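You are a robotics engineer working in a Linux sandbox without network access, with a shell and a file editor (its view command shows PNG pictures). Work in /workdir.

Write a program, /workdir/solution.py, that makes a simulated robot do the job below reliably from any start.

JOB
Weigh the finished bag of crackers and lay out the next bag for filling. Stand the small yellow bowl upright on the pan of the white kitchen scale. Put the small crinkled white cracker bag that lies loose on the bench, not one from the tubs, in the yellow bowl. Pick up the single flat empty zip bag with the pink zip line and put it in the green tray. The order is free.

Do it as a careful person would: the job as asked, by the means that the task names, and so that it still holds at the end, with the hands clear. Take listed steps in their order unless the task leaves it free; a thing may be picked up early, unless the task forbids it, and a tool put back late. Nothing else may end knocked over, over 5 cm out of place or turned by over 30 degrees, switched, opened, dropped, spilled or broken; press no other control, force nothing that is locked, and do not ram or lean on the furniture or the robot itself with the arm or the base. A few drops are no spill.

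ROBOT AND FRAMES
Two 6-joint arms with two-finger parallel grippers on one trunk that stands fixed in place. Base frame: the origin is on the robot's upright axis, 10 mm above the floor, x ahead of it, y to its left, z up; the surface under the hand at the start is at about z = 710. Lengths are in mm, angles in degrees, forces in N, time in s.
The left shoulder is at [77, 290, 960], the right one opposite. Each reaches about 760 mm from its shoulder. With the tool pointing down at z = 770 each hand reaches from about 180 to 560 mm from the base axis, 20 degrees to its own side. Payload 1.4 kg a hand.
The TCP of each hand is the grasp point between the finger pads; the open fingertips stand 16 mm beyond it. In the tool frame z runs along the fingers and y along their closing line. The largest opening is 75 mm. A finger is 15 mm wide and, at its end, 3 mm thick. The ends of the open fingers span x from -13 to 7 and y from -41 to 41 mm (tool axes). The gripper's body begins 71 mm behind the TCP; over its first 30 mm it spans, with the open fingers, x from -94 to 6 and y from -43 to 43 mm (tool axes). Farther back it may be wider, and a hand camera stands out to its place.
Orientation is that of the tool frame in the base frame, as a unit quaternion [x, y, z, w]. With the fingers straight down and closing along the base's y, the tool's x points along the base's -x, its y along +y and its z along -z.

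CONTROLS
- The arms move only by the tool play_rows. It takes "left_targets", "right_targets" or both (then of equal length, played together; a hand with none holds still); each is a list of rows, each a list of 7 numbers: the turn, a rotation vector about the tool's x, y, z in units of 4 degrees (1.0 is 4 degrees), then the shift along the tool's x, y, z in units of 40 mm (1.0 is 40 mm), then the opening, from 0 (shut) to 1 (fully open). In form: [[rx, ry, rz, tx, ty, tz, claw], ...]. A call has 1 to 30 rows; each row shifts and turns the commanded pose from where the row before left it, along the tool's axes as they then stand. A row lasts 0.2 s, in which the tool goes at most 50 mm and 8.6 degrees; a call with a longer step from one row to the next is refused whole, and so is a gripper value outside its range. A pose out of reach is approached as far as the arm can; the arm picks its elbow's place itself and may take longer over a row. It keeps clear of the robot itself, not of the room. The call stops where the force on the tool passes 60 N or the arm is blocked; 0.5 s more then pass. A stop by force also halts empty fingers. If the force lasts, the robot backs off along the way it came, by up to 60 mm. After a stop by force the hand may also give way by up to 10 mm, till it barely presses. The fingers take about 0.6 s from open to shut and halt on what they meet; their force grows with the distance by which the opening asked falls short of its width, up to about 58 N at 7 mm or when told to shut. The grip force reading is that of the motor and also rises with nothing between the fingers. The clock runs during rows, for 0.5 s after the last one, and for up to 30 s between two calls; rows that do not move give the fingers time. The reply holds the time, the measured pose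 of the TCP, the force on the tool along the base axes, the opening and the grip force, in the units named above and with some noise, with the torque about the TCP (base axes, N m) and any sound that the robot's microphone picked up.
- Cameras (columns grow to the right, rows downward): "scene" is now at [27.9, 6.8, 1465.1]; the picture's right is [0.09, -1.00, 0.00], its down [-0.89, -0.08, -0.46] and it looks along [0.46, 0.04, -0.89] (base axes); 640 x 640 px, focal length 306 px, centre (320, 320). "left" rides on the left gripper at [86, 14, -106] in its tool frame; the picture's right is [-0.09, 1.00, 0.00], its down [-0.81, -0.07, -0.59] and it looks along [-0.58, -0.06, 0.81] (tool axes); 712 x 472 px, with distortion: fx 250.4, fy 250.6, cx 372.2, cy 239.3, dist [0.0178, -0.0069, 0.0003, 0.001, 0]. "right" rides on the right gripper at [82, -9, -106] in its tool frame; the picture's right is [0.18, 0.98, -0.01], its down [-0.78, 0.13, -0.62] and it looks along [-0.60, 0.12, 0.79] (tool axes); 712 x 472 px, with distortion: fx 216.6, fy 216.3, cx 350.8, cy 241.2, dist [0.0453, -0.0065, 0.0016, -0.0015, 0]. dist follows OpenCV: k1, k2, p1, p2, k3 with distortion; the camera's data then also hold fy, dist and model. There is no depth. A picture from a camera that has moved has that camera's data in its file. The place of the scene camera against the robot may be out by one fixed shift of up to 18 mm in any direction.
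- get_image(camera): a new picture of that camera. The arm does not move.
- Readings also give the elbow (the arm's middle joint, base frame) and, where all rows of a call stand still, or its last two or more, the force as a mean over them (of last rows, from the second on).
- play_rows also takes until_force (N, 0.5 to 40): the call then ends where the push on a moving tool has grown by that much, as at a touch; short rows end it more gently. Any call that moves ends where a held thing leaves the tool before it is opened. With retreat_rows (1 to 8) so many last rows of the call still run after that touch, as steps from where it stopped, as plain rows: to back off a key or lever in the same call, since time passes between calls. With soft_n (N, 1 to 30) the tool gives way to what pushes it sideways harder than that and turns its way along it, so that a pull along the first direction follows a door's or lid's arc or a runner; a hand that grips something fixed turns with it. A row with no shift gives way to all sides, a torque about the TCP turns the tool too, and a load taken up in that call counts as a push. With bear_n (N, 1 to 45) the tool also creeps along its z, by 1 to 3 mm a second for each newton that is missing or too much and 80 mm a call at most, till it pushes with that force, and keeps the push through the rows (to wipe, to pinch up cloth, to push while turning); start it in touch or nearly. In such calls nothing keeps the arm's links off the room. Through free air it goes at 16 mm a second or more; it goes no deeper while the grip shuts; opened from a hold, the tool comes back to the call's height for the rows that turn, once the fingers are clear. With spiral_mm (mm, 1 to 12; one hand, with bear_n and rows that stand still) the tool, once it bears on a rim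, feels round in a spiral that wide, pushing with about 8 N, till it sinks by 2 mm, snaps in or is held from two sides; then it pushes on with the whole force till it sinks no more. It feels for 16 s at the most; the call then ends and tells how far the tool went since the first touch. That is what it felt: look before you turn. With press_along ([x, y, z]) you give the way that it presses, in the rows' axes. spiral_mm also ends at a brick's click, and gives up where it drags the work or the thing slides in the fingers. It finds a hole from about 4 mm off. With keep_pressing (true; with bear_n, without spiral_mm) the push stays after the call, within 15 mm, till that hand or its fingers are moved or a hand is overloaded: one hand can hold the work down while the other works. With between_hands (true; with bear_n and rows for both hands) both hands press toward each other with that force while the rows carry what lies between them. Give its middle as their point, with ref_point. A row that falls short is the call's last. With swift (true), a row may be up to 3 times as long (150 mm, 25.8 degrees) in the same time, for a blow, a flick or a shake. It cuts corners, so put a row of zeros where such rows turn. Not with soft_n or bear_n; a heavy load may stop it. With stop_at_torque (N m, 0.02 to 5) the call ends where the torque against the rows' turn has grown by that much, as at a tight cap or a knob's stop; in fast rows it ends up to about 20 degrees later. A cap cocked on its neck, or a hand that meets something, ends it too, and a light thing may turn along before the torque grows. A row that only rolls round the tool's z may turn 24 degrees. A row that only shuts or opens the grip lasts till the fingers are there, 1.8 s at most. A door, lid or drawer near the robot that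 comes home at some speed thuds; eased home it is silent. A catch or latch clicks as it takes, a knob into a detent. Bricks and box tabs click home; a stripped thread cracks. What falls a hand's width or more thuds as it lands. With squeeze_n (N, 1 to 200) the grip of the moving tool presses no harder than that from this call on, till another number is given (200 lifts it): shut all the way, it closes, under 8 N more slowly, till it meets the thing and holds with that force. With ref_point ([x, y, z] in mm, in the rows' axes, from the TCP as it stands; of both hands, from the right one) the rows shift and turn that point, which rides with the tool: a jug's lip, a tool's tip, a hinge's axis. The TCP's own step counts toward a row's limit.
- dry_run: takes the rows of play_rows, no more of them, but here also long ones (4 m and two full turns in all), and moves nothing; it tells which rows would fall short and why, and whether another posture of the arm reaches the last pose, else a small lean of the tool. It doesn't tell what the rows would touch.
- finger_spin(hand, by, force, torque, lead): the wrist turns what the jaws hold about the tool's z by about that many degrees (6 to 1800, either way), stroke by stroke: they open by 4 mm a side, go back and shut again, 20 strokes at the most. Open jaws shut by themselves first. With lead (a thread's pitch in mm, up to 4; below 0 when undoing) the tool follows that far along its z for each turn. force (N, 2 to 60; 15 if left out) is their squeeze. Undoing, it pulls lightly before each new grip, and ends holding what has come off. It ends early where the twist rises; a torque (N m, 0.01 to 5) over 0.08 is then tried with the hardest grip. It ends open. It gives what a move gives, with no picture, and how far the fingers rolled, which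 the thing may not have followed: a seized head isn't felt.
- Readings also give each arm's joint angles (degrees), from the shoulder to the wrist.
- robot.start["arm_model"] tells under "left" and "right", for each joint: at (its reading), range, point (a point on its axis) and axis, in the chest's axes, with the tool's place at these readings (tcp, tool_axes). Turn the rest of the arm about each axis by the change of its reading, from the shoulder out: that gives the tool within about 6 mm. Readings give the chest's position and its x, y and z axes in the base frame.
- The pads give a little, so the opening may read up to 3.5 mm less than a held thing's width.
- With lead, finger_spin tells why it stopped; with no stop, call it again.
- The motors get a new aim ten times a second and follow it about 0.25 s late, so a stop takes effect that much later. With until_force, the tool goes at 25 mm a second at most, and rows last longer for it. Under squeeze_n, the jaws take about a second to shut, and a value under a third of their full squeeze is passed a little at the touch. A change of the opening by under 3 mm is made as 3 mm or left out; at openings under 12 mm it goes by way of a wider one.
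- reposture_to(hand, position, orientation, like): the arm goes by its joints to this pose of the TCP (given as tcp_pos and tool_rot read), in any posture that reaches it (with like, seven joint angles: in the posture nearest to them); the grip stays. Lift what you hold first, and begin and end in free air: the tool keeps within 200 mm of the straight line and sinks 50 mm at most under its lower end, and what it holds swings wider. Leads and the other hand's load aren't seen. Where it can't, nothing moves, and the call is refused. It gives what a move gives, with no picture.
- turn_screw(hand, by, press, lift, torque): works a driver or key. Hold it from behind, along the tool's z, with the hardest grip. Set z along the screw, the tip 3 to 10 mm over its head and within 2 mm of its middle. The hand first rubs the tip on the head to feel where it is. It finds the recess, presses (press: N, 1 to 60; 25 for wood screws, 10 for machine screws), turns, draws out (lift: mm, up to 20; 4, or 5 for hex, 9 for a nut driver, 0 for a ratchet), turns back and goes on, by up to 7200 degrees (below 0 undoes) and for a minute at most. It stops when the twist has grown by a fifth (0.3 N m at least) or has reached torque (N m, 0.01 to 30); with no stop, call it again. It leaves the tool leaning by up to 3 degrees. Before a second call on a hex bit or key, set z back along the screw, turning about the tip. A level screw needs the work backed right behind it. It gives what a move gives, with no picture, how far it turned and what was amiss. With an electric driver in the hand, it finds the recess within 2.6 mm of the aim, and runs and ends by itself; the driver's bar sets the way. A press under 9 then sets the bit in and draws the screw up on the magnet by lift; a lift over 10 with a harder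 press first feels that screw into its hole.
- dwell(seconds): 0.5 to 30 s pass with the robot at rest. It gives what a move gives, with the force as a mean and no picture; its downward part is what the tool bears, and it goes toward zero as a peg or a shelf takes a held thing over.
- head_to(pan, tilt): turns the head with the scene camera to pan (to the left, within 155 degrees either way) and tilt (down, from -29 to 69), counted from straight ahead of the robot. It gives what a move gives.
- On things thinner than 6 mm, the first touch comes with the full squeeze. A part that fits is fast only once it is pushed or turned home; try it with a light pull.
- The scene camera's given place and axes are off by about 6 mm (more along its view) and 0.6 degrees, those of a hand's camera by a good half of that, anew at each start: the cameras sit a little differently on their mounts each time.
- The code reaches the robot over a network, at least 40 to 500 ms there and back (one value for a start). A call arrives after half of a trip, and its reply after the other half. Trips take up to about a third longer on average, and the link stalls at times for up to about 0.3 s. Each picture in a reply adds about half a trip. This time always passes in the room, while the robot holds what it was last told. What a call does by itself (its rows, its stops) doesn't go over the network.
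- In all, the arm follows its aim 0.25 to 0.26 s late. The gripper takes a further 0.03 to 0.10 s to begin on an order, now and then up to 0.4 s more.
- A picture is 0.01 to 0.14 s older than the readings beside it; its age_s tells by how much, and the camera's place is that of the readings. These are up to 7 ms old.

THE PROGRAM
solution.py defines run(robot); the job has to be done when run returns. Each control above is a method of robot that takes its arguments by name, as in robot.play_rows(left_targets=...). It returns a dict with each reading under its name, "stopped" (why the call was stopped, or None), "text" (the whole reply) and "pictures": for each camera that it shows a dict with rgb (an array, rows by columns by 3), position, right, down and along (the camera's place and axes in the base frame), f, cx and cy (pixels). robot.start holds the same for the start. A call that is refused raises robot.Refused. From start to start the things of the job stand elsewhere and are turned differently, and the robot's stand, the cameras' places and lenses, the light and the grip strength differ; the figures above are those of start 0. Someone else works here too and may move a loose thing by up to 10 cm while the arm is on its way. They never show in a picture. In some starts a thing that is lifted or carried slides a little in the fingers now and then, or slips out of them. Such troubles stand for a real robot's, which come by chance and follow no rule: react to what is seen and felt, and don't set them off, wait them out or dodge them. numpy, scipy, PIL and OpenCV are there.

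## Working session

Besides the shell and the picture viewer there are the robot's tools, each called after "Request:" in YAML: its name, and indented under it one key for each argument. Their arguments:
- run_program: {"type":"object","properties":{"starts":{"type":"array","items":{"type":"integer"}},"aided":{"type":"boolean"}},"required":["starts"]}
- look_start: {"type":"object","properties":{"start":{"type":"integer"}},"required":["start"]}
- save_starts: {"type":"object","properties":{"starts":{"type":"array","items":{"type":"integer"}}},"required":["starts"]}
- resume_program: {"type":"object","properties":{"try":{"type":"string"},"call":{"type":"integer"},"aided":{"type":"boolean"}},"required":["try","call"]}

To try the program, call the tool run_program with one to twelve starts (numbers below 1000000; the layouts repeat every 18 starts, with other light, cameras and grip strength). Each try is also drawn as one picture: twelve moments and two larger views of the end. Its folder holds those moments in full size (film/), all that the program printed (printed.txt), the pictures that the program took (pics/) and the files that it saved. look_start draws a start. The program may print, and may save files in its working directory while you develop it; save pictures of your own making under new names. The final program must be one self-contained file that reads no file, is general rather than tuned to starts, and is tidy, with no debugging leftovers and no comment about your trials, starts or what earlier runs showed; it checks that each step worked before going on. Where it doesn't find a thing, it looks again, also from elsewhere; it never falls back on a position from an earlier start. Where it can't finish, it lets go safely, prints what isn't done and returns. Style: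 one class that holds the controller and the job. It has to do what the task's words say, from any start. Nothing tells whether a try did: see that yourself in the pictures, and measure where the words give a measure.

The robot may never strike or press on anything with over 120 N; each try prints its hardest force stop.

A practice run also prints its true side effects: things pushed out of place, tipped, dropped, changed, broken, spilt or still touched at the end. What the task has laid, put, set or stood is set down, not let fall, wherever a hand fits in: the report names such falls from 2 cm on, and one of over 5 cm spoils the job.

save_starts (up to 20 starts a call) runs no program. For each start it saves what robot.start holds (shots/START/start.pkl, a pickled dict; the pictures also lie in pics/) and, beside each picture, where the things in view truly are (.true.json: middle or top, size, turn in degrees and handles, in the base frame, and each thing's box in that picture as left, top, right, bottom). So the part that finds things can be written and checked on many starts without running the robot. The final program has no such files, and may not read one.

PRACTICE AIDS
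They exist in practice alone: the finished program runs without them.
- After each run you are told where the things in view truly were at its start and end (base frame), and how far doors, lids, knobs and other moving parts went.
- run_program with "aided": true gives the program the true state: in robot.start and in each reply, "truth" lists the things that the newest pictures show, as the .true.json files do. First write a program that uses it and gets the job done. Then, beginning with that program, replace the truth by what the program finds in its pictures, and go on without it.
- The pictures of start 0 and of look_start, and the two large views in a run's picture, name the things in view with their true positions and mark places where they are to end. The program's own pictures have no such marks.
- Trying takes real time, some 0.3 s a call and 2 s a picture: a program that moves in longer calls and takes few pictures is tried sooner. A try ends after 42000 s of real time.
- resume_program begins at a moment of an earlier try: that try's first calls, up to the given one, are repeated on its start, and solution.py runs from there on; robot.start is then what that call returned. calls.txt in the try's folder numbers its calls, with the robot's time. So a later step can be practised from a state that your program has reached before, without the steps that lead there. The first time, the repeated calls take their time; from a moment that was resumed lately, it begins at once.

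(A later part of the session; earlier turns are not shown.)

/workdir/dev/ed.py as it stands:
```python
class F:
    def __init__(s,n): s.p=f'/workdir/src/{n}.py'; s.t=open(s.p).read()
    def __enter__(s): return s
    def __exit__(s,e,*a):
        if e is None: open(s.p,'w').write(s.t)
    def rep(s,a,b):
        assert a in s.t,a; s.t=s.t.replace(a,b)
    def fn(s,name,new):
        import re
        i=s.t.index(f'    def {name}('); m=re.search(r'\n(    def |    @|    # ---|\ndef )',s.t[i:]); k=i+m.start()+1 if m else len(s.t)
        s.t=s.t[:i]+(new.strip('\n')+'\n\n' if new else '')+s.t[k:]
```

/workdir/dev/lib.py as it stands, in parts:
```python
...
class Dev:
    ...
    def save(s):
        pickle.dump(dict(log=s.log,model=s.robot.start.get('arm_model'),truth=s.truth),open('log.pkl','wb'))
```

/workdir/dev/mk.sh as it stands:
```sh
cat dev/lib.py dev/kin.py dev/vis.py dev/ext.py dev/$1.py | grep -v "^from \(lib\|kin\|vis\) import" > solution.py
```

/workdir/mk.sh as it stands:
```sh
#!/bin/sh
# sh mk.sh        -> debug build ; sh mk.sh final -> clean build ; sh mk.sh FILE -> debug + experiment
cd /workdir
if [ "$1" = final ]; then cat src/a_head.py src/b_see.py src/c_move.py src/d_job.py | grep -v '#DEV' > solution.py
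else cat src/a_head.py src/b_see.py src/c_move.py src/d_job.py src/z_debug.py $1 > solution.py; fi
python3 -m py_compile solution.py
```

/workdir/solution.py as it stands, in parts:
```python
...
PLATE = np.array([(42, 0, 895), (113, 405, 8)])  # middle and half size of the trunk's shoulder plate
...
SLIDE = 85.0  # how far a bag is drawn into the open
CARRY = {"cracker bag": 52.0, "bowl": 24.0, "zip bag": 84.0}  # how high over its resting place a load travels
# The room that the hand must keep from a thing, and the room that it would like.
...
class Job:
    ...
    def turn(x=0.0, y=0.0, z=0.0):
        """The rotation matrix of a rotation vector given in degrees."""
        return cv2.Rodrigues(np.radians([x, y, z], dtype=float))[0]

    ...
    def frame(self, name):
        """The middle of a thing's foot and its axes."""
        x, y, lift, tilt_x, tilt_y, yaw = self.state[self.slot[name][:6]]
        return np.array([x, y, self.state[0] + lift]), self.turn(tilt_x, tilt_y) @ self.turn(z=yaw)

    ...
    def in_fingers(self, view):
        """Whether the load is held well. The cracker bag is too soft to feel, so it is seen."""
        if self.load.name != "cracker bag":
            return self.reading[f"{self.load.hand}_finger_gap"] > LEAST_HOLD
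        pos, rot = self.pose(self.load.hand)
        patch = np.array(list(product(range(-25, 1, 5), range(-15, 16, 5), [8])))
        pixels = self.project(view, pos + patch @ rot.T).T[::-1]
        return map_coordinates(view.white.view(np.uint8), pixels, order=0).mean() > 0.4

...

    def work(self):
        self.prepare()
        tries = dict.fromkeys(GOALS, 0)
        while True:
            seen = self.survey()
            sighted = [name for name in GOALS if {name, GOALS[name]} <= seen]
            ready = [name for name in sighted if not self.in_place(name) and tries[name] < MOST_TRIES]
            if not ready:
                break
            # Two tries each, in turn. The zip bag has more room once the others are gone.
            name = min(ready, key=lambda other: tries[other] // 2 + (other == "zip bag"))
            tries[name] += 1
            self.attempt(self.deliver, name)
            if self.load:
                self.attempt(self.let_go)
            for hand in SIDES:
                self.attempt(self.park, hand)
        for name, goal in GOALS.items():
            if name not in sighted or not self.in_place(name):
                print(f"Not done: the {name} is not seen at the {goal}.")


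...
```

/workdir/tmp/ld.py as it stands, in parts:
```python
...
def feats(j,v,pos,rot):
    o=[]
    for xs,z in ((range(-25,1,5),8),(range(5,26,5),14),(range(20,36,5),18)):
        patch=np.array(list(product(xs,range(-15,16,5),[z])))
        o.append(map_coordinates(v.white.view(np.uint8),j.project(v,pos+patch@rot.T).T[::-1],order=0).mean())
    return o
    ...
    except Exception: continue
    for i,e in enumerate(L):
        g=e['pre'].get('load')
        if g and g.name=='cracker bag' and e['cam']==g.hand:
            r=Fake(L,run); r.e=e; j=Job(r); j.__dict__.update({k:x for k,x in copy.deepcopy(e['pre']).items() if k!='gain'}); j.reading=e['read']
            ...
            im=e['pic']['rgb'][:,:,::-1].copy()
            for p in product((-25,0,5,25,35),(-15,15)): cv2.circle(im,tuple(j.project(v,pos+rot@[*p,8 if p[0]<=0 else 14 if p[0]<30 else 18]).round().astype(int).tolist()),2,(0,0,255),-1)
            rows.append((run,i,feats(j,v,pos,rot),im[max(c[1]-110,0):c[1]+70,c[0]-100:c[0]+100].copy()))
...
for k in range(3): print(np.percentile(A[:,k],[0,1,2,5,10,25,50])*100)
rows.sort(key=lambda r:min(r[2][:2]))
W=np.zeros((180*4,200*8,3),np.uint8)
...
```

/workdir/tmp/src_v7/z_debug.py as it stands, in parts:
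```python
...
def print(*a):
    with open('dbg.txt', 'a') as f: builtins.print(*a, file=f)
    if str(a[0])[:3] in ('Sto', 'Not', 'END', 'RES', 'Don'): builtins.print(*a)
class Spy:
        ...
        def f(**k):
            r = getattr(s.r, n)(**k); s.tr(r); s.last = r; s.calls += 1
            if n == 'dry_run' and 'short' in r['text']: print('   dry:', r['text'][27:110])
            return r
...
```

View /workdir/tmp/ld.png

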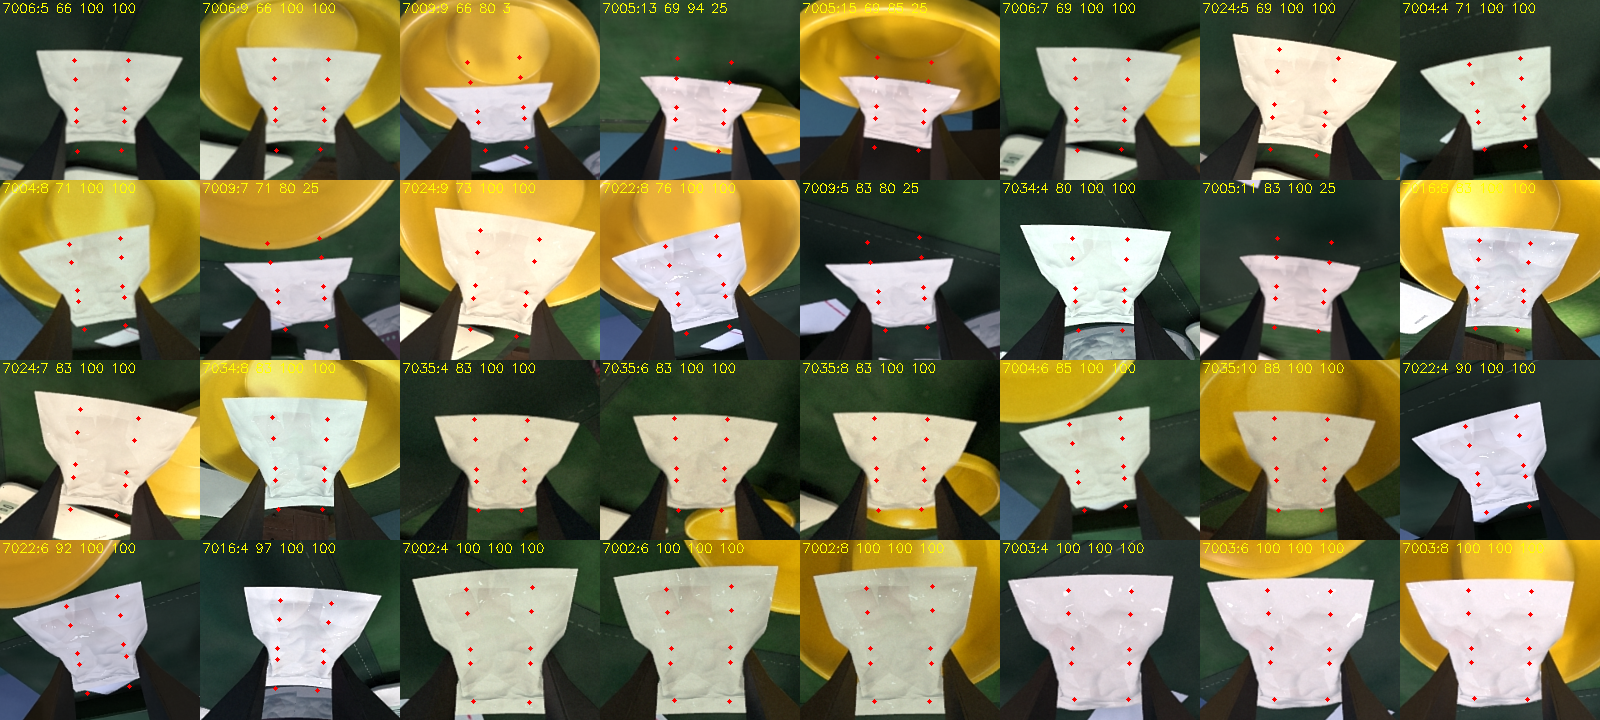

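```bash
cd /workdir && sed -i 's/for xs,z in ((range(-25,1,5),8),(range(5,26,5),14),(range(20,36,5),18))/for xs,z in ((range(-25,1,5),8),(range(-12,1,3),8),(range(-12,16,3),8))/; s/glob.glob(.runs\/04\[6-9\]_\*\/log.pkl.)/glob.glob("runs\/0[234]*\/log.pkl")/; s/min(r\[2\]\[:2\])/r[2][2]/; s/product((-25,0,5,25,35),(-15,15))/product((-25,-12,0,15),(-15,15))/; s/8 if p\[0\]<=0 else 14 if p\[0\]<30 else 18/8/' tmp/ld.py && python3 - <<'E'
t=open('/workdir/tmp/ld.py').read()
t=t.replace("    for i,e in enumerate(L):\n        g=e['pre'].get('load')","    for i,e in enumerate(L if isinstance(L,list) else []):\n        g=e.get('pre',{}).get('load')")
t=t.replace("if g and g.name","if g and 'mount' in e['pre'] and getattr(g,'name',0)")
open('/workdir/tmp/ld.py','w').write(t)
E
python3 tmp/ld.py
```

```text
398
[  0.   16.4  66.7  71.4  83.3  95.8 100. ]
[  0.   25.3 100.  100.  100.  100.  100. ]
[  0.   42.3  94.3 100.  100.  100.  100. ]
```

View /workdir/tmp/ld.png

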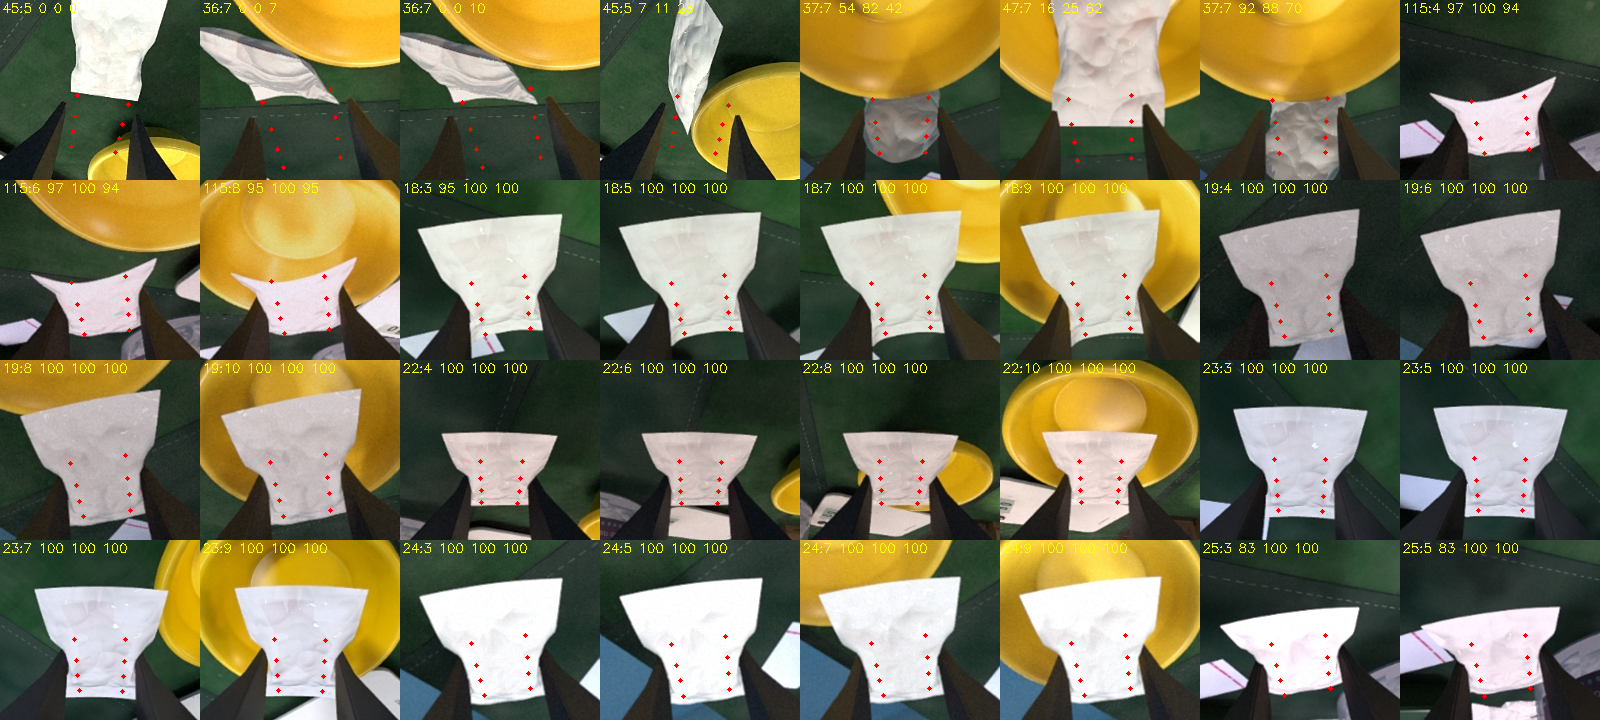

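```bash
cd /workdir && python3 - <<'E'
exec(open('dev/ed.py').read())
with F('d_job') as f:
    f.rep('''        """Whether the load is held well. The cracker bag is too soft to feel, so it is seen."""
''','''        """Whether the load is held well.

        The cracker bag is too soft to feel; it has to be seen to fill the room between the fingertips.
        """
''')
    f.rep("product(range(-25, 1, 5), range(-15, 16, 5), [8])","product(range(-12, 16, 3), range(-15, 16, 5), [8])")
    f.rep("pixels, order=0).mean() > 0.4","pixels, order=0).mean() > 0.85")
    f.rep('''    def work(self):
''','''    def rank(self, name, tries):
        """A thing's place in the order of work, in which each gets two tries in turn.

        A bowl close to the trunk is moved before it is filled, and the zip bag has more room
        once the others are gone.
        """
        beyond_plate = self.frame("bowl")[0][0] - PLATE[:, 0].sum()
        later = {"cracker bag": 0.5 * (beyond_plate < FILLING_ROOM), "bowl": 0.25, "zip bag": 1.75}
        return tries // 2 + later[name]

    def work(self):
''')
    f.rep('''            # Two tries each, in turn. The zip bag has more room once the others are gone.
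            name = min(ready, key=lambda other: tries[other] // 2 + (other == "zip bag"))
''','''            name = min(ready, key=lambda other: self.rank(other, tries[other]))
''')
with F('a_head') as f:
    f.rep('''CARRY = {''','''FILLING_ROOM = 85.0  # how far ahead of the shoulder plate a hand gets into the bowl with ease
CARRY = {''')
E
sh mk.sh final && python3 tmp/static.py; cp -r src tmp/src_v8; tail -45 solution.py; python3 -c "print([(s,s%18) for s in (81001,90003,90021,90039,90057,90001,90006,90012,90013,90007,90002,90015)])"
```

```text
lines 1230 long []
classes ['Job'] funcs ['run']
unused methods []
unused attrs set()
undefined self set()
unused globals set()
[]
        if grip.slide:
            self.slide(grip)
        else:
            self.take(grip)
            self.put(*self.carry())

    def in_place(self, name):
        foot = self.frame(name)[0]
        if name == "bowl":
            return np.linalg.norm(foot[:2] - self.pan()[:2]) < 22
        return self.outside(GOALS[name], foot) < -40

    def rank(self, name, tries):
        """A thing's place in the order of work, in which each gets two tries in turn.

        A bowl close to the trunk is moved before it is filled, and the zip bag has more room
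        once the others are gone.
        """
        beyond_plate = self.frame("bowl")[0][0] - PLATE[:, 0].sum()
        later = {"cracker bag": 0.5 * (beyond_plate < FILLING_ROOM), "bowl": 0.25, "zip bag": 1.75}
        return tries // 2 + later[name]

    def work(self):
        self.prepare()
        tries = dict.fromkeys(GOALS, 0)
        while True:
            seen = self.survey()
            sighted = [name for name in GOALS if {name, GOALS[name]} <= seen]
            ready = [name for name in sighted if not self.in_place(name) and tries[name] < MOST_TRIES]
            if not ready:
                break
            name = min(ready, key=lambda other: self.rank(other, tries[other]))
            tries[name] += 1
            self.attempt(self.deliver, name)
            if self.load:
                self.attempt(self.let_go)
            for hand in SIDES:
                self.attempt(self.park, hand)
        for name, goal in GOALS.items():
            if name not in sighted or not self.in_place(name):
                print(f"Not done: the {name} is not seen at the {goal}.")


def run(robot):
    Job(robot).work()
[(81001, 1), (90003, 3), (90021, 3), (90039, 3), (90057, 3), (90001, 1), (90006, 6), (90012, 12), (90013, 13), (90007, 7), (90002, 2), (90015, 15)]
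```

Request:
run_program:
  starts: [81001,90003,90021,90039,90057,90001,90006,90012,90013,90007,90002,90015]

```text
start 81001: the program ran to its end; ended at 256 s after 147 calls; force stops 0; side effects: none; picture: runs/057_start81001/film.png
truly, at the start (base frame, mm): small yellow bowl middle [333.0, 134.0, 745.0], turned -81.0 degrees; kitchen scale pan top [484.0, 245.0, 739.0], turned 38.0 degrees; fresh cracker bag middle [426.0, -34.0, 731.0], turned 12.0 degrees; weighing bowl top [333.0, 134.0, 725.0], turned -81.0 degrees; empty zip bag middle [471.0, -140.0, 722.0], its own corners [[431.0, -180.0, 722.0], [491.0, -193.0, 722.0], [510.0, -103.0, 722.0], [450.0, -90.0, 722.0]], 100% lying open; green tray top [583.0, -327.0, 725.0], turned -49.0 degrees; mixed cracker bag middle [576.0, 110.0, 887.0], turned -125.0 degrees; mixed cracker bag middle [561.0, 35.0, 874.0], turned -89.0 degrees; mixed cracker bag middle [597.0, 50.0, 919.0], turned 106.0 degrees; mixed cracker bag middle [595.0, -21.0, 902.0], turned 12.0 degrees; mixed cracker bag middle [620.0, 72.0, 910.0], turned -139.0 degrees; mixed cracker bag middle [604.0, -40.0, 862.0], turned 149.0 degrees; mixed cracker bag middle [574.0, 93.0, 822.0], turned -132.0 degrees; kitchen scale middle [495.0, 231.0, 730.0], turned 38.0 degrees; mixed cracker bag middle [622.0, 113.0, 861.0], turned -127.0 degrees; mixed cracker bag middle [639.0, 140.0, 910.0], turned -158.0 degrees
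truly, at the end (base frame, mm): small yellow bowl middle [482.0, 245.0, 763.0], turned -38.0 degrees; kitchen scale pan top [484.0, 245.0, 739.0], turned 38.0 degrees; fresh cracker bag middle [480.0, 248.0, 757.0]; weighing bowl top [482.0, 245.0, 743.0], turned -38.0 degrees; empty zip bag middle [624.0, -301.0, 730.0], its own corners [[584.0, -325.0, 726.0], [638.0, -345.0, 726.0], [666.0, -278.0, 726.0], [608.0, -256.0, 726.0]], 83% lying open; green tray top [583.0, -327.0, 725.0], turned -49.0 degrees; kitchen scale middle [495.0, 231.0, 730.0], turned 38.0 degrees; hanging edge of the table cloth middle [435.0, -287.0, 664.0], its own corners [[289.0, -125.0, 502.0], [588.0, -462.0, 676.0], [589.0, -462.0, 702.0], [280.0, -113.0, 702.0]], 37% lying open; green tray middle [583.0, -327.0, 744.0], turned -49.0 degrees
truly, parts that move: kitchen scale tare button slides from 0 (shut) to 2 (open) mm: -0 at the start, -0 to -0 on the way, -0 at the end

start 90003: the program ran to its end; ended at 275 s after 154 calls; force stops 0; side effects: none; picture: runs/057_start90003/film.png
truly, at the start (base frame, mm): small yellow bowl middle [220.0, 85.0, 752.0], turned -30.0 degrees; kitchen scale pan top [496.0, 254.0, 746.0], turned 47.0 degrees; fresh cracker bag middle [424.0, -23.0, 738.0], turned 15.0 degrees; weighing bowl top [220.0, 85.0, 732.0], turned -30.0 degrees; empty zip bag middle [488.0, -121.0, 729.0], its own corners [[451.0, -164.0, 729.0], [512.0, -172.0, 728.0], [525.0, -81.0, 729.0], [464.0, -73.0, 729.0]], 100% lying open; green tray top [609.0, -290.0, 732.0], turned 130.0 degrees; mixed cracker bag middle [579.0, 136.0, 894.0], turned -122.0 degrees; mixed cracker bag middle [567.0, 60.0, 881.0], turned -85.0 degrees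; mixed cracker bag middle [577.0, 118.0, 829.0], turned -129.0 degrees; mixed cracker bag middle [603.0, 77.0, 926.0], turned 109.0 degrees; kitchen scale middle [510.0, 241.0, 737.0], turned 47.0 degrees; mixed cracker bag middle [625.0, 101.0, 916.0], turned -136.0 degrees; mixed cracker bag middle [575.0, 47.0, 831.0], turned -69.0 degrees; mixed cracker bag middle [605.0, 6.0, 908.0], turned 15.0 degrees; hanging edge of the table cloth middle [459.0, -269.0, 671.0], its own corners [[304.0, -115.0, 509.0], [622.0, -435.0, 683.0], [623.0, -435.0, 708.0], [296.0, -103.0, 708.0]], 37% lying open; mixed cracker bag middle [640.0, 169.0, 917.0], turned -155.0 degrees
truly, at the end (base frame, mm): small yellow bowl middle [499.0, 253.0, 770.0], turned 17.0 degrees; kitchen scale pan top [496.0, 254.0, 746.0], turned 47.0 degrees; fresh cracker bag middle [495.0, 257.0, 765.0]; weighing bowl top [499.0, 253.0, 750.0], turned 17.0 degrees; empty zip bag middle [580.0, -257.0, 737.0], its own corners [[544.0, -286.0, 733.0], [595.0, -295.0, 733.0], [622.0, -244.0, 735.0], [571.0, -210.0, 734.0]], 77% lying open; green tray top [609.0, -290.0, 732.0], turned 130.0 degrees; kitchen scale middle [510.0, 241.0, 737.0], turned 47.0 degrees; hanging edge of the table cloth middle [459.0, -269.0, 671.0], its own corners [[304.0, -115.0, 509.0], [622.0, -435.0, 683.0], [623.0, -435.0, 708.0], [296.0, -103.0, 708.0]], 37% lying open
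truly, parts that move: kitchen scale tare button slides from 0 (shut) to 2 (open) mm: -0 at the start, -0 to -0 on the way, -0 at the end

start 90021: the program ran to its end; ended at 251 s after 155 calls; force stops 0; side effects: none; picture: runs/057_start90021/film.png
truly, at the start (base frame, mm): small yellow bowl middle [220.0, 85.0, 752.0], turned -30.0 degrees; kitchen scale pan top [496.0, 254.0, 746.0], turned 47.0 degrees; fresh cracker bag middle [424.0, -23.0, 738.0], turned 15.0 degrees; weighing bowl top [220.0, 85.0, 732.0], turned -30.0 degrees; empty zip bag middle [488.0, -121.0, 729.0], its own corners [[451.0, -164.0, 729.0], [512.0, -172.0, 728.0], [525.0, -81.0, 729.0], [464.0, -73.0, 729.0]], 100% lying open; green tray top [609.0, -290.0, 732.0], turned 130.0 degrees; mixed cracker bag middle [579.0, 136.0, 894.0], turned -122.0 degrees; mixed cracker bag middle [567.0, 60.0, 881.0], turned -85.0 degrees; mixed cracker bag middle [577.0, 118.0, 829.0], turned -129.0 degrees; mixed cracker bag middle [603.0, 77.0, 926.0], turned 109.0 degrees; kitchen scale middle [510.0, 241.0, 737.0], turned 47.0 degrees; mixed cracker bag middle [625.0, 101.0, 916.0], turned -136.0 degrees; mixed cracker bag middle [575.0, 47.0, 831.0], turned -69.0 degrees; mixed cracker bag middle [605.0, 6.0, 908.0], turned 15.0 degrees; mixed cracker bag middle [629.0, 170.0, 859.0], turned -168.0 degrees; mixed cracker bag middle [630.0, 113.0, 849.0], turned 132.0 degrees
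truly, at the end (base frame, mm): small yellow bowl middle [496.0, 251.0, 770.0], turned 29.0 degrees; kitchen scale pan top [496.0, 254.0, 746.0], turned 47.0 degrees; fresh cracker bag middle [490.0, 254.0, 763.0]; weighing bowl top [496.0, 251.0, 750.0], turned 29.0 degrees; empty zip bag middle [576.0, -255.0, 735.0], its own corners [[536.0, -283.0, 733.0], [595.0, -297.0, 734.0], [617.0, -232.0, 735.0], [561.0, -209.0, 738.0]], 84% lying open; green tray top [609.0, -290.0, 732.0], turned 130.0 degrees; kitchen scale middle [510.0, 241.0, 737.0], turned 47.0 degrees; hanging edge of the table cloth middle [459.0, -269.0, 671.0], its own corners [[304.0, -115.0, 509.0], [622.0, -435.0, 683.0], [623.0, -435.0, 708.0], [296.0, -103.0, 708.0]], 37% lying open
truly, parts that move: kitchen scale tare button slides from 0 (shut) to 2 (open) mm: -0 at the start, -0 to -0 on the way, -0 at the end

start 90039: the program ran to its end; ended at 275 s after 158 calls; force stops 0; side effects: none; picture: runs/057_start90039/film.png
truly, at the start (base frame, mm): small yellow bowl middle [220.0, 85.0, 752.0], turned -30.0 degrees; kitchen scale pan top [496.0, 254.0, 746.0], turned 47.0 degrees; fresh cracker bag middle [424.0, -23.0, 738.0], turned 15.0 degrees; weighing bowl top [220.0, 85.0, 732.0], turned -30.0 degrees; empty zip bag middle [488.0, -121.0, 729.0], its own corners [[451.0, -164.0, 729.0], [512.0, -172.0, 728.0], [525.0, -81.0, 729.0], [464.0, -73.0, 729.0]], 100% lying open; mixed cracker bag middle [567.0, 60.0, 881.0], turned -85.0 degrees; mixed cracker bag middle [579.0, 136.0, 894.0], turned -122.0 degrees; mixed cracker bag middle [603.0, 77.0, 926.0], turned 109.0 degrees; mixed cracker bag middle [577.0, 118.0, 829.0], turned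 -129.0 degrees; mixed cracker bag middle [605.0, 6.0, 908.0], turned 15.0 degrees; mixed cracker bag middle [614.0, -12.0, 869.0], turned 153.0 degrees; kitchen scale middle [510.0, 241.0, 737.0], turned 47.0 degrees; hanging edge of the table cloth middle [459.0, -269.0, 671.0], its own corners [[304.0, -115.0, 509.0], [622.0, -435.0, 683.0], [623.0, -435.0, 708.0], [296.0, -103.0, 708.0]], 37% lying open; mixed cracker bag middle [640.0, 169.0, 917.0], turned -155.0 degrees; mixed cracker bag middle [646.0, 50.0, 915.0], turned -42.0 degrees; mixed cracker bag middle [629.0, 170.0, 859.0], turned -168.0 degrees
truly, at the end (base frame, mm): small yellow bowl middle [500.0, 255.0, 770.0], turned 15.0 degrees; kitchen scale pan top [496.0, 254.0, 746.0], turned 47.0 degrees; fresh cracker bag middle [496.0, 259.0, 766.0]; weighing bowl top [500.0, 255.0, 750.0], turned 15.0 degrees; empty zip bag middle [577.0, -257.0, 735.0], its own corners [[538.0, -286.0, 734.0], [597.0, -299.0, 733.0], [618.0, -231.0, 734.0], [559.0, -211.0, 733.0]], 86% lying open; green tray top [609.0, -290.0, 732.0], turned 130.0 degrees; kitchen scale middle [510.0, 241.0, 737.0], turned 47.0 degrees; hanging edge of the table cloth middle [459.0, -269.0, 671.0], its own corners [[304.0, -115.0, 509.0], [622.0, -435.0, 683.0], [623.0, -435.0, 708.0], [296.0, -103.0, 708.0]], 37% lying open
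truly, parts that move: kitchen scale tare button slides from 0 (shut) to 2 (open) mm: -0 at the start, -0 to -0 on the way, -0 at the end

start 90057: the program ran to its end; ended at 281 s after 152 calls; force stops 0; side effects: none; picture: runs/057_start90057/film.png
truly, at the start (base frame, mm): small yellow bowl middle [220.0, 85.0, 752.0], turned -30.0 degrees; kitchen scale pan top [496.0, 254.0, 746.0], turned 47.0 degrees; fresh cracker bag middle [424.0, -23.0, 738.0], turned 15.0 degrees; weighing bowl top [220.0, 85.0, 732.0], turned -30.0 degrees; empty zip bag middle [488.0, -121.0, 729.0], its own corners [[451.0, -164.0, 729.0], [512.0, -172.0, 728.0], [525.0, -81.0, 729.0], [464.0, -73.0, 729.0]], 100% lying open; green tray top [609.0, -290.0, 732.0], turned 130.0 degrees; mixed cracker bag middle [605.0, 6.0, 908.0], turned 15.0 degrees; mixed cracker bag middle [567.0, 60.0, 881.0], turned -85.0 degrees; mixed cracker bag middle [579.0, 136.0, 894.0], turned -122.0 degrees; mixed cracker bag middle [614.0, -12.0, 869.0], turned 153.0 degrees; mixed cracker bag middle [603.0, 77.0, 926.0], turned 109.0 degrees; hanging edge of the table cloth middle [459.0, -269.0, 671.0], its own corners [[304.0, -115.0, 509.0], [622.0, -435.0, 683.0], [623.0, -435.0, 708.0], [296.0, -103.0, 708.0]], 37% lying open; mixed cracker bag middle [577.0, 118.0, 829.0], turned -129.0 degrees; mixed cracker bag middle [646.0, 50.0, 915.0], turned -42.0 degrees; mixed cracker bag middle [593.0, 17.0, 777.0], turned -48.0 degrees; mixed cracker bag middle [633.0, 67.0, 877.0], turned -157.0 degrees
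truly, at the end (base frame, mm): small yellow bowl middle [502.0, 254.0, 770.0], turned 34.0 degrees; kitchen scale pan top [496.0, 254.0, 746.0], turned 47.0 degrees; fresh cracker bag middle [501.0, 256.0, 766.0]; weighing bowl top [502.0, 254.0, 750.0], turned 34.0 degrees; empty zip bag middle [570.0, -234.0, 736.0], its own corners [[536.0, -271.0, 733.0], [595.0, -275.0, 736.0], [600.0, -201.0, 736.0], [550.0, -201.0, 737.0]], 75% lying open; green tray top [573.0, -237.0, 732.0], turned 125.0 degrees; kitchen scale middle [510.0, 241.0, 737.0], turned 47.0 degrees; hanging edge of the table cloth middle [459.0, -269.0, 671.0], its own corners [[304.0, -115.0, 509.0], [622.0, -435.0, 683.0], [623.0, -435.0, 708.0], [296.0, -103.0, 708.0]], 37% lying open
truly, parts that move: kitchen scale tare button slides from 0 (shut) to 2 (open) mm: -0 at the start, -0 to -0 on the way, -0 at the end

start 90001: the program ran to its end; ended at 233 s after 140 calls; force stops 0; side effects: none; picture: runs/057_start90001/film.png
truly, at the start (base frame, mm): small yellow bowl middle [333.0, 133.0, 745.0], turned -81.0 degrees; kitchen scale pan top [484.0, 245.0, 739.0], turned 38.0 degrees; fresh cracker bag middle [426.0, -34.0, 731.0], turned 12.0 degrees; weighing bowl top [333.0, 133.0, 725.0], turned -81.0 degrees; empty zip bag middle [471.0, -140.0, 722.0], its own corners [[431.0, -180.0, 722.0], [491.0, -193.0, 722.0], [510.0, -103.0, 722.0], [450.0, -90.0, 722.0]], 100% lying open; green tray top [583.0, -327.0, 725.0], turned -48.0 degrees; mixed cracker bag middle [576.0, 110.0, 887.0], turned -125.0 degrees; kitchen scale middle [495.0, 231.0, 730.0], turned 38.0 degrees; mixed cracker bag middle [561.0, 35.0, 874.0], turned -89.0 degrees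; mixed cracker bag middle [574.0, 92.0, 822.0], turned -132.0 degrees; mixed cracker bag middle [597.0, 50.0, 919.0], turned 106.0 degrees; mixed cracker bag middle [620.0, 72.0, 910.0], turned -139.0 degrees; mixed cracker bag middle [622.0, 112.0, 861.0], turned -127.0 degrees; mixed cracker bag middle [639.0, 140.0, 910.0], turned -158.0 degrees; mixed cracker bag middle [628.0, 142.0, 853.0], turned -171.0 degrees; mixed cracker bag middle [595.0, -21.0, 902.0], turned 12.0 degrees
truly, at the end (base frame, mm): small yellow bowl middle [485.0, 247.0, 763.0], turned -32.0 degrees; kitchen scale pan top [484.0, 245.0, 739.0], turned 38.0 degrees; fresh cracker bag middle [487.0, 247.0, 757.0]; weighing bowl top [485.0, 247.0, 743.0], turned -32.0 degrees; empty zip bag middle [585.0, -336.0, 728.0], its own corners [[539.0, -353.0, 727.0], [579.0, -385.0, 732.0], [635.0, -325.0, 726.0], [587.0, -286.0, 726.0]], 90% lying open; green tray top [583.0, -327.0, 725.0], turned -48.0 degrees; kitchen scale middle [495.0, 231.0, 730.0], turned 38.0 degrees; hanging edge of the table cloth middle [435.0, -288.0, 664.0], its own corners [[289.0, -125.0, 502.0], [588.0, -463.0, 676.0], [589.0, -462.0, 702.0], [280.0, -113.0, 702.0]], 37% lying open; green tray middle [583.0, -327.0, 744.0], turned -48.0 degrees
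truly, parts that move: kitchen scale tare button slides from 0 (shut) to 2 (open) mm: -0 at the start, -0 to -0 on the way, -0 at the end

start 90006: the program ran to its end; ended at 231 s after 117 calls; force stops 0; side effects: none; picture: runs/057_start90006/film.png
truly, at the start (base frame, mm): small yellow bowl middle [278.0, 51.0, 737.0], turned -119.0 degrees; kitchen scale pan top [460.0, 280.0, 731.0], turned 38.0 degrees; fresh cracker bag middle [375.0, -69.0, 723.0], turned 18.0 degrees; weighing bowl top [278.0, 51.0, 717.0], turned -119.0 degrees; empty zip bag middle [497.0, -134.0, 713.0], its own corners [[462.0, -179.0, 714.0], [524.0, -184.0, 714.0], [531.0, -92.0, 713.0], [469.0, -88.0, 713.0]], 100% lying open; green tray top [679.0, -330.0, 717.0], turned 148.0 degrees; mixed cracker bag middle [574.0, 127.0, 878.0], turned -119.0 degrees; mixed cracker bag middle [566.0, 51.0, 866.0], turned -82.0 degrees; mixed cracker bag middle [601.0, 70.0, 910.0], turned 112.0 degrees; mixed cracker bag middle [573.0, 110.0, 813.0], turned -126.0 degrees; mixed cracker bag middle [622.0, 95.0, 901.0], turned -133.0 degrees; mixed cracker bag middle [619.0, 135.0, 853.0], turned -121.0 degrees; kitchen scale middle [471.0, 265.0, 722.0], turned 38.0 degrees; mixed cracker bag middle [633.0, 164.0, 901.0], turned -152.0 degrees; mixed cracker bag middle [622.0, 164.0, 844.0], turned -165.0 degrees; mixed cracker bag middle [575.0, 38.0, 815.0], turned -66.0 degrees
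truly, at the end (base frame, mm): small yellow bowl middle [462.0, 278.0, 755.0], turned -73.0 degrees; kitchen scale pan top [460.0, 280.0, 731.0], turned 38.0 degrees; fresh cracker bag middle [458.0, 282.0, 748.0]; weighing bowl top [462.0, 278.0, 735.0], turned -73.0 degrees; empty zip bag middle [593.0, -267.0, 719.0], its own corners [[562.0, -306.0, 723.0], [622.0, -308.0, 719.0], [625.0, -231.0, 718.0], [564.0, -228.0, 722.0]], 90% lying open; green tray top [679.0, -330.0, 717.0], turned 148.0 degrees; kitchen scale middle [471.0, 265.0, 722.0], turned 38.0 degrees; hanging edge of the table cloth middle [475.0, -283.0, 655.0], its own corners [[313.0, -137.0, 493.0], [647.0, -441.0, 667.0], [648.0, -440.0, 693.0], [303.0, -126.0, 693.0]], 37% lying open
truly, parts that move: kitchen scale tare button slides from 0 (shut) to 2 (open) mm: -0 at the start, -0 to -0 on the way, -0 at the end

start 90012: the program ran to its end; ended at 224 s after 132 calls; force stops 0; side effects: none; picture: runs/057_start90012/film.png
truly, at the start (base frame, mm): small yellow bowl middle [314.0, 118.0, 749.0], turned 149.0 degrees; kitchen scale pan top [450.0, 267.0, 743.0], turned 58.0 degrees; fresh cracker bag middle [380.0, -84.0, 735.0], turned -77.0 degrees; weighing bowl top [314.0, 118.0, 729.0], turned 149.0 degrees; empty zip bag middle [491.0, -121.0, 725.0], its own corners [[456.0, -166.0, 725.0], [517.0, -171.0, 725.0], [526.0, -80.0, 725.0], [464.0, -74.0, 725.0]], 100% lying open; green tray top [599.0, -245.0, 729.0], turned 127.0 degrees; mixed cracker bag middle [570.0, 139.0, 890.0], turned -119.0 degrees; kitchen scale middle [465.0, 258.0, 734.0], turned 58.0 degrees; mixed cracker bag middle [562.0, 63.0, 878.0], turned -83.0 degrees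; mixed cracker bag middle [569.0, 122.0, 825.0], turned -126.0 degrees; mixed cracker bag middle [596.0, 82.0, 922.0], turned 112.0 degrees; mixed cracker bag middle [617.0, 106.0, 913.0], turned -133.0 degrees; mixed cracker bag middle [615.0, 146.0, 865.0], turned -121.0 degrees; mixed cracker bag middle [629.0, 176.0, 913.0], turned -153.0 degrees; mixed cracker bag middle [619.0, 176.0, 856.0], turned -166.0 degrees; mixed cracker bag middle [570.0, 50.0, 827.0], turned -66.0 degrees
truly, at the end (base frame, mm): small yellow bowl middle [453.0, 267.0, 767.0], turned 163.0 degrees; kitchen scale pan top [450.0, 267.0, 743.0], turned 58.0 degrees; fresh cracker bag middle [453.0, 263.0, 760.0]; weighing bowl top [453.0, 267.0, 747.0], turned 163.0 degrees; empty zip bag middle [567.0, -202.0, 733.0], its own corners [[547.0, -248.0, 730.0], [606.0, -234.0, 732.0], [588.0, -165.0, 730.0], [537.0, -170.0, 741.0]], 80% lying open; green tray top [599.0, -245.0, 729.0], turned 127.0 degrees; kitchen scale middle [465.0, 258.0, 734.0], turned 58.0 degrees; kitchen scale tare button middle [567.0, 259.0, 744.0], slid to -0.0 (shut 0.0, open 2.0); hanging edge of the table cloth middle [469.0, -270.0, 667.0], its own corners [[307.0, -123.0, 505.0], [639.0, -429.0, 679.0], [640.0, -429.0, 705.0], [298.0, -112.0, 705.0]], 37% lying open; mixed cracker bag middle [570.0, 139.0, 890.0], turned -119.0 degrees
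truly, parts that move: kitchen scale tare button slides from 0 (shut) to 2 (open) mm: -0 at the start, -0 to -0 on the way, -0 at the end

start 90013: the program ran to its end; ended at 235 s after 130 calls; force stops 0; side effects: none; picture: runs/057_start90013/film.png
truly, at the start (base frame, mm): small yellow bowl middle [256.0, 91.0, 753.0], turned 147.0 degrees; kitchen scale pan top [443.0, 313.0, 747.0], turned 42.0 degrees; fresh cracker bag middle [333.0, -51.0, 739.0], turned -179.0 degrees; weighing bowl top [256.0, 91.0, 733.0], turned 147.0 degrees; empty zip bag middle [463.0, -92.0, 730.0], its own corners [[427.0, -136.0, 730.0], [488.0, -143.0, 730.0], [499.0, -52.0, 729.0], [438.0, -44.0, 729.0]], 100% lying open; green tray top [596.0, -278.0, 733.0], turned -43.0 degrees; mixed cracker bag middle [551.0, 166.0, 895.0], turned -121.0 degrees; mixed cracker bag middle [541.0, 90.0, 882.0], turned -85.0 degrees; mixed cracker bag middle [578.0, 37.0, 909.0], turned 16.0 degrees; mixed cracker bag middle [576.0, 107.0, 926.0], turned 110.0 degrees; mixed cracker bag middle [588.0, 18.0, 869.0], turned 153.0 degrees; mixed cracker bag middle [550.0, 148.0, 830.0], turned -128.0 degrees; mixed cracker bag middle [597.0, 131.0, 917.0], turned -135.0 degrees; hanging edge of the table cloth middle [435.0, -240.0, 671.0], its own corners [[279.0, -87.0, 509.0], [600.0, -405.0, 683.0], [600.0, -404.0, 709.0], [270.0, -75.0, 709.0]], 37% lying open; mixed cracker bag middle [548.0, 77.0, 831.0], turned -69.0 degrees; kitchen scale middle [455.0, 300.0, 738.0], turned 42.0 degrees
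truly, at the end (base frame, mm): small yellow bowl middle [444.0, 313.0, 771.0], turned 154.0 degrees; kitchen scale pan top [443.0, 313.0, 747.0], turned 42.0 degrees; fresh cracker bag middle [443.0, 313.0, 763.0]; weighing bowl top [444.0, 313.0, 751.0], turned 154.0 degrees; empty zip bag middle [586.0, -271.0, 735.0], its own corners [[561.0, -315.0, 733.0], [623.0, -309.0, 734.0], [604.0, -226.0, 734.0], [549.0, -246.0, 735.0]], 90% lying open; green tray top [596.0, -278.0, 733.0], turned -43.0 degrees; kitchen scale middle [455.0, 300.0, 738.0], turned 42.0 degrees; kitchen scale tare button middle [553.0, 272.0, 748.0], slid to -0.0 (shut 0.0, open 2.0); mixed cracker bag middle [551.0, 166.0, 895.0], turned -121.0 degrees; hanging edge of the table cloth middle [435.0, -240.0, 671.0], its own corners [[279.0, -87.0, 509.0], [600.0, -405.0, 683.0], [600.0, -404.0, 709.0], [270.0, -75.0, 709.0]], 37% lying open; mixed cracker bag middle [612.0, 200.0, 917.0], turned -155.0 degrees; mixed cracker bag middle [601.0, 201.0, 860.0], turned -168.0 degrees; green tray middle [596.0, -278.0, 751.0], turned -43.0 degrees
truly, parts that move: kitchen scale tare button slides from 0 (shut) to 2 (open) mm: -0 at the start, -0 to -0 on the way, -0 at the end

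start 90007: the program ran to its end; ended at 265 s after 150 calls; force stops 0; side effects: none; picture: runs/057_start90007/film.png
truly, at the start (base frame, mm): small yellow bowl middle [379.0, 104.0, 742.0], turned -88.0 degrees; kitchen scale pan top [551.0, 192.0, 736.0], turned 28.0 degrees; fresh cracker bag middle [500.0, -50.0, 728.0], turned 65.0 degrees; weighing bowl top [379.0, 104.0, 722.0], turned -88.0 degrees; empty zip bag middle [531.0, -181.0, 719.0], its own corners [[489.0, -220.0, 719.0], [549.0, -235.0, 719.0], [572.0, -146.0, 719.0], [512.0, -131.0, 719.0]], 100% lying open; green tray top [635.0, -373.0, 722.0], turned -51.0 degrees; mixed cracker bag middle [647.0, 63.0, 884.0], turned -127.0 degrees; mixed cracker bag middle [629.0, -10.0, 871.0], turned -91.0 degrees; kitchen scale middle [560.0, 176.0, 727.0], turned 28.0 degrees; hanging edge of the table cloth middle [488.0, -327.0, 661.0], its own corners [[349.0, -158.0, 499.0], [633.0, -509.0, 673.0], [634.0, -508.0, 699.0], [342.0, -145.0, 699.0]], 37% lying open; mixed cracker bag middle [645.0, 46.0, 819.0], turned -134.0 degrees; mixed cracker bag middle [661.0, -68.0, 899.0], turned 9.0 degrees; mixed cracker bag middle [666.0, 3.0, 916.0], turned 103.0 degrees; mixed cracker bag middle [668.0, -87.0, 859.0], turned 147.0 degrees; mixed cracker bag middle [690.0, 24.0, 907.0], turned -141.0 degrees; mixed cracker bag middle [648.0, 5.0, 752.0], turned 9.0 degrees
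truly, at the end (base frame, mm): small yellow bowl middle [557.0, 193.0, 760.0], turned -65.0 degrees; kitchen scale pan top [551.0, 192.0, 736.0], turned 28.0 degrees; fresh cracker bag middle [555.0, 189.0, 754.0]; weighing bowl top [557.0, 193.0, 740.0], turned -65.0 degrees; empty zip bag middle [605.0, -339.0, 726.0], its own corners [[572.0, -377.0, 725.0], [633.0, -383.0, 723.0], [631.0, -300.0, 726.0], [576.0, -309.0, 726.0]], 87% lying open; green tray top [635.0, -373.0, 722.0], turned -51.0 degrees; hanging edge of the table cloth middle [488.0, -327.0, 661.0], its own corners [[349.0, -158.0, 499.0], [633.0, -509.0, 673.0], [634.0, -508.0, 699.0], [342.0, -145.0, 699.0]], 37% lying open
truly, parts that move: kitchen scale tare button slides from 0 (shut) to 2 (open) mm: -0 at the start, -0 to -0 on the way, -0 at the end
Stopped a step: the cracker bag is not held

start 90002: the program ran to its end; ended at 279 s after 140 calls; force stops 0; side effects: none; picture: runs/057_start90002/film.png
truly, at the start (base frame, mm): small yellow bowl middle [310.0, 29.0, 744.0], turned 163.0 degrees; kitchen scale pan top [525.0, 189.0, 738.0], turned 38.0 degrees; fresh cracker bag middle [472.0, -84.0, 730.0], turned -138.0 degrees; weighing bowl top [310.0, 29.0, 724.0], turned 163.0 degrees; empty zip bag middle [506.0, -187.0, 720.0], its own corners [[466.0, -228.0, 721.0], [527.0, -239.0, 720.0], [544.0, -149.0, 720.0], [484.0, -137.0, 720.0]], 100% lying open; green tray top [621.0, -372.0, 724.0], turned -48.0 degrees; hanging edge of the table cloth middle [472.0, -335.0, 662.0], its own corners [[323.0, -175.0, 500.0], [628.0, -507.0, 674.0], [629.0, -507.0, 700.0], [315.0, -163.0, 700.0]], 37% lying open; mixed cracker bag middle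 [593.0, -10.0, 873.0], turned -88.0 degrees; mixed cracker bag middle [628.0, -65.0, 900.0], turned 13.0 degrees; mixed cracker bag middle [607.0, 65.0, 885.0], turned -124.0 degrees; mixed cracker bag middle [637.0, -84.0, 860.0], turned 150.0 degrees; mixed cracker bag middle [605.0, 47.0, 820.0], turned -131.0 degrees; mixed cracker bag middle [629.0, 5.0, 917.0], turned 107.0 degrees; kitchen scale middle [536.0, 175.0, 729.0], turned 38.0 degrees; mixed cracker bag middle [652.0, 28.0, 908.0], turned -138.0 degrees; mixed cracker bag middle [616.0, -55.0, 768.0], turned -50.0 degrees
truly, at the end (base frame, mm): small yellow bowl middle [525.0, 191.0, 762.0], turned -160.0 degrees; kitchen scale pan top [525.0, 189.0, 738.0], turned 38.0 degrees; fresh cracker bag middle [523.0, 187.0, 756.0]; weighing bowl top [525.0, 191.0, 742.0], turned -160.0 degrees; empty zip bag middle [572.0, -347.0, 728.0], its own corners [[535.0, -375.0, 729.0], [584.0, -389.0, 731.0], [613.0, -323.0, 725.0], [561.0, -305.0, 744.0]], 77% lying open; green tray top [621.0, -372.0, 724.0], turned -48.0 degrees; hanging edge of the table cloth middle [472.0, -335.0, 662.0], its own corners [[323.0, -175.0, 500.0], [628.0, -507.0, 674.0], [629.0, -507.0, 700.0], [315.0, -163.0, 700.0]], 37% lying open
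truly, parts that move: kitchen scale tare button slides from 0 (shut) to 2 (open) mm: -0 at the start, -0 to -0 on the way, -0 at the end

start 90015: the program ran to its end; ended at 199 s after 123 calls; force stops 0; side effects: none; picture: runs/057_start90015/film.png
truly, at the start (base frame, mm): small yellow bowl middle [260.0, 149.0, 744.0], turned -38.0 degrees; kitchen scale pan top [482.0, 215.0, 738.0], turned 42.0 degrees; fresh cracker bag middle [329.0, -102.0, 730.0], turned 176.0 degrees; weighing bowl top [260.0, 149.0, 724.0], turned -38.0 degrees; empty zip bag middle [445.0, -149.0, 721.0], its own corners [[403.0, -187.0, 721.0], [463.0, -203.0, 721.0], [486.0, -114.0, 721.0], [426.0, -98.0, 721.0]], 100% lying open; green tray top [549.0, -341.0, 724.0], turned -51.0 degrees; mixed cracker bag middle [543.0, 22.0, 873.0], turned -91.0 degrees; mixed cracker bag middle [561.0, 96.0, 886.0], turned -127.0 degrees; mixed cracker bag middle [580.0, 35.0, 918.0], turned 103.0 degrees; mixed cracker bag middle [558.0, 79.0, 821.0], turned -134.0 degrees; mixed cracker bag middle [575.0, -35.0, 900.0], turned 9.0 degrees; mixed cracker bag middle [604.0, 57.0, 909.0], turned -141.0 degrees; mixed cracker bag middle [582.0, -55.0, 861.0], turned 147.0 degrees; kitchen scale middle [494.0, 201.0, 729.0], turned 42.0 degrees; mixed cracker bag middle [609.0, 22.0, 869.0], turned -163.0 degrees; mixed cracker bag middle [614.0, 53.0, 889.0], turned 101.0 degrees
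truly, at the end (base frame, mm): small yellow bowl middle [483.0, 214.0, 762.0], turned 35.0 degrees; kitchen scale pan top [482.0, 215.0, 738.0], turned 42.0 degrees; fresh cracker bag middle [482.0, 214.0, 756.0]; weighing bowl top [483.0, 214.0, 742.0], turned 35.0 degrees; empty zip bag middle [545.0, -332.0, 727.0], its own corners [[497.0, -343.0, 725.0], [541.0, -383.0, 736.0], [590.0, -315.0, 726.0], [537.0, -289.0, 725.0]], 87% lying open; green tray top [549.0, -341.0, 724.0], turned -51.0 degrees; green tray middle [549.0, -341.0, 743.0], turned -51.0 degrees; hanging edge of the table cloth middle [403.0, -295.0, 663.0], its own corners [[264.0, -126.0, 501.0], [549.0, -476.0, 675.0], [549.0, -476.0, 701.0], [256.0, -113.0, 701.0]], 37% lying open; kitchen scale middle [494.0, 201.0, 729.0], turned 42.0 degrees
truly, parts that move: kitchen scale tare button slides from 0 (shut) to 2 (open) mm: -0 at the start, -0 to -0 on the way, -0 at the end
```

```bash
cd /workdir && cat > tmp/ends.py <<'E'
from PIL import Image, ImageDraw
import glob,os,sys
ds=sorted(sum((glob.glob(f'runs/{r}_*') for r in sys.argv[1:]),[]))
W=Image.new('RGB',(400*4,200*((len(ds)+3)//4)))
for i,d in enumerate(ds):
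    f=sorted(glob.glob(d+'/pics/*_scene.png'))[-1]
    im=Image.open(f).convert('RGB').crop((170,175,490,335)).resize((400,200),Image.LANCZOS)
    ImageDraw.Draw(im).text((3,3),d.split('start')[1],fill='yellow')
    W.paste(im,((i%4)*400,(i//4)*200))
    seq=''.join(os.path.basename(p)[4] for p in sorted(glob.glob(d+'/pics/*.png')))
    print(d.split('start')[1],seq[7:], open(d+'/printed.txt').read().strip().replace('\n',' | '))
W.save('tmp/ends.png')
E
python3 tmp/ends.py 057; python3 -c "
from PIL import Image, ImageDraw
import glob,os
fs=sorted(glob.glob('runs/057_start90057/pics/*_scene.png'))[:18]
W=Image.new('RGB',(300*6,200*3+200*2))
for i,f in enumerate(fs):
    im=Image.open(f).convert('RGB').crop((180,170,510,390)).resize((300,200),Image.LANCZOS)
    ImageDraw.Draw(im).text((3,3),os.path.basename(f)[:3],fill='yellow')
    W.paste(im,((i%6)*300,(i//6)*200))
fs=sorted(glob.glob('runs/057_start90007/pics/*_left.png'))[3:15]
for i,f in enumerate(fs):
    im=Image.open(f).convert('RGB').crop((150,40,570,320)).resize((300,200),Image.LANCZOS)
    ImageDraw.Draw(im).text((3,3),os.path.basename(f)[:3],fill='red')
    W.paste(im,((i%6)*300,600+(i//6)*200))
W.save('tmp/extra.png')
"
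```

```text
81001 slllslslslsllslslslsrrsrrsrsrsrsrs 
90001 sllslslslsllslslslsrrsrrsrsrsrsrs 
90002 sllslslslsllslslslsrrsrrsrsrsrs 
90003 sllllslslslslsllslslslslslslsrrsrrsrsrsrs 
90006 sllslslslsllslslslslsrrsrsrsrs 
90007 sllsllsrrsrsrsrsrsllslslslsrrsrsrsrs Stopped a step: the cracker bag is not held
90012 srrsrsrsrsllslslslsrrsrrsrsrsrs 
90013 sllslslslsllslslslslsrrrsrsrsrsrs 
90015 sllslslslslsllslslslslsrrsrsrsrs 
90021 sllslslslslsllslslslslslslsrrsrrsrsrsrs 
90039 sllslslslslsllslslslslslslslsrrsrrsrsrsrs 
90057 sllslslslslsllslslslslslslsrrsrrsrsrsrs 
```

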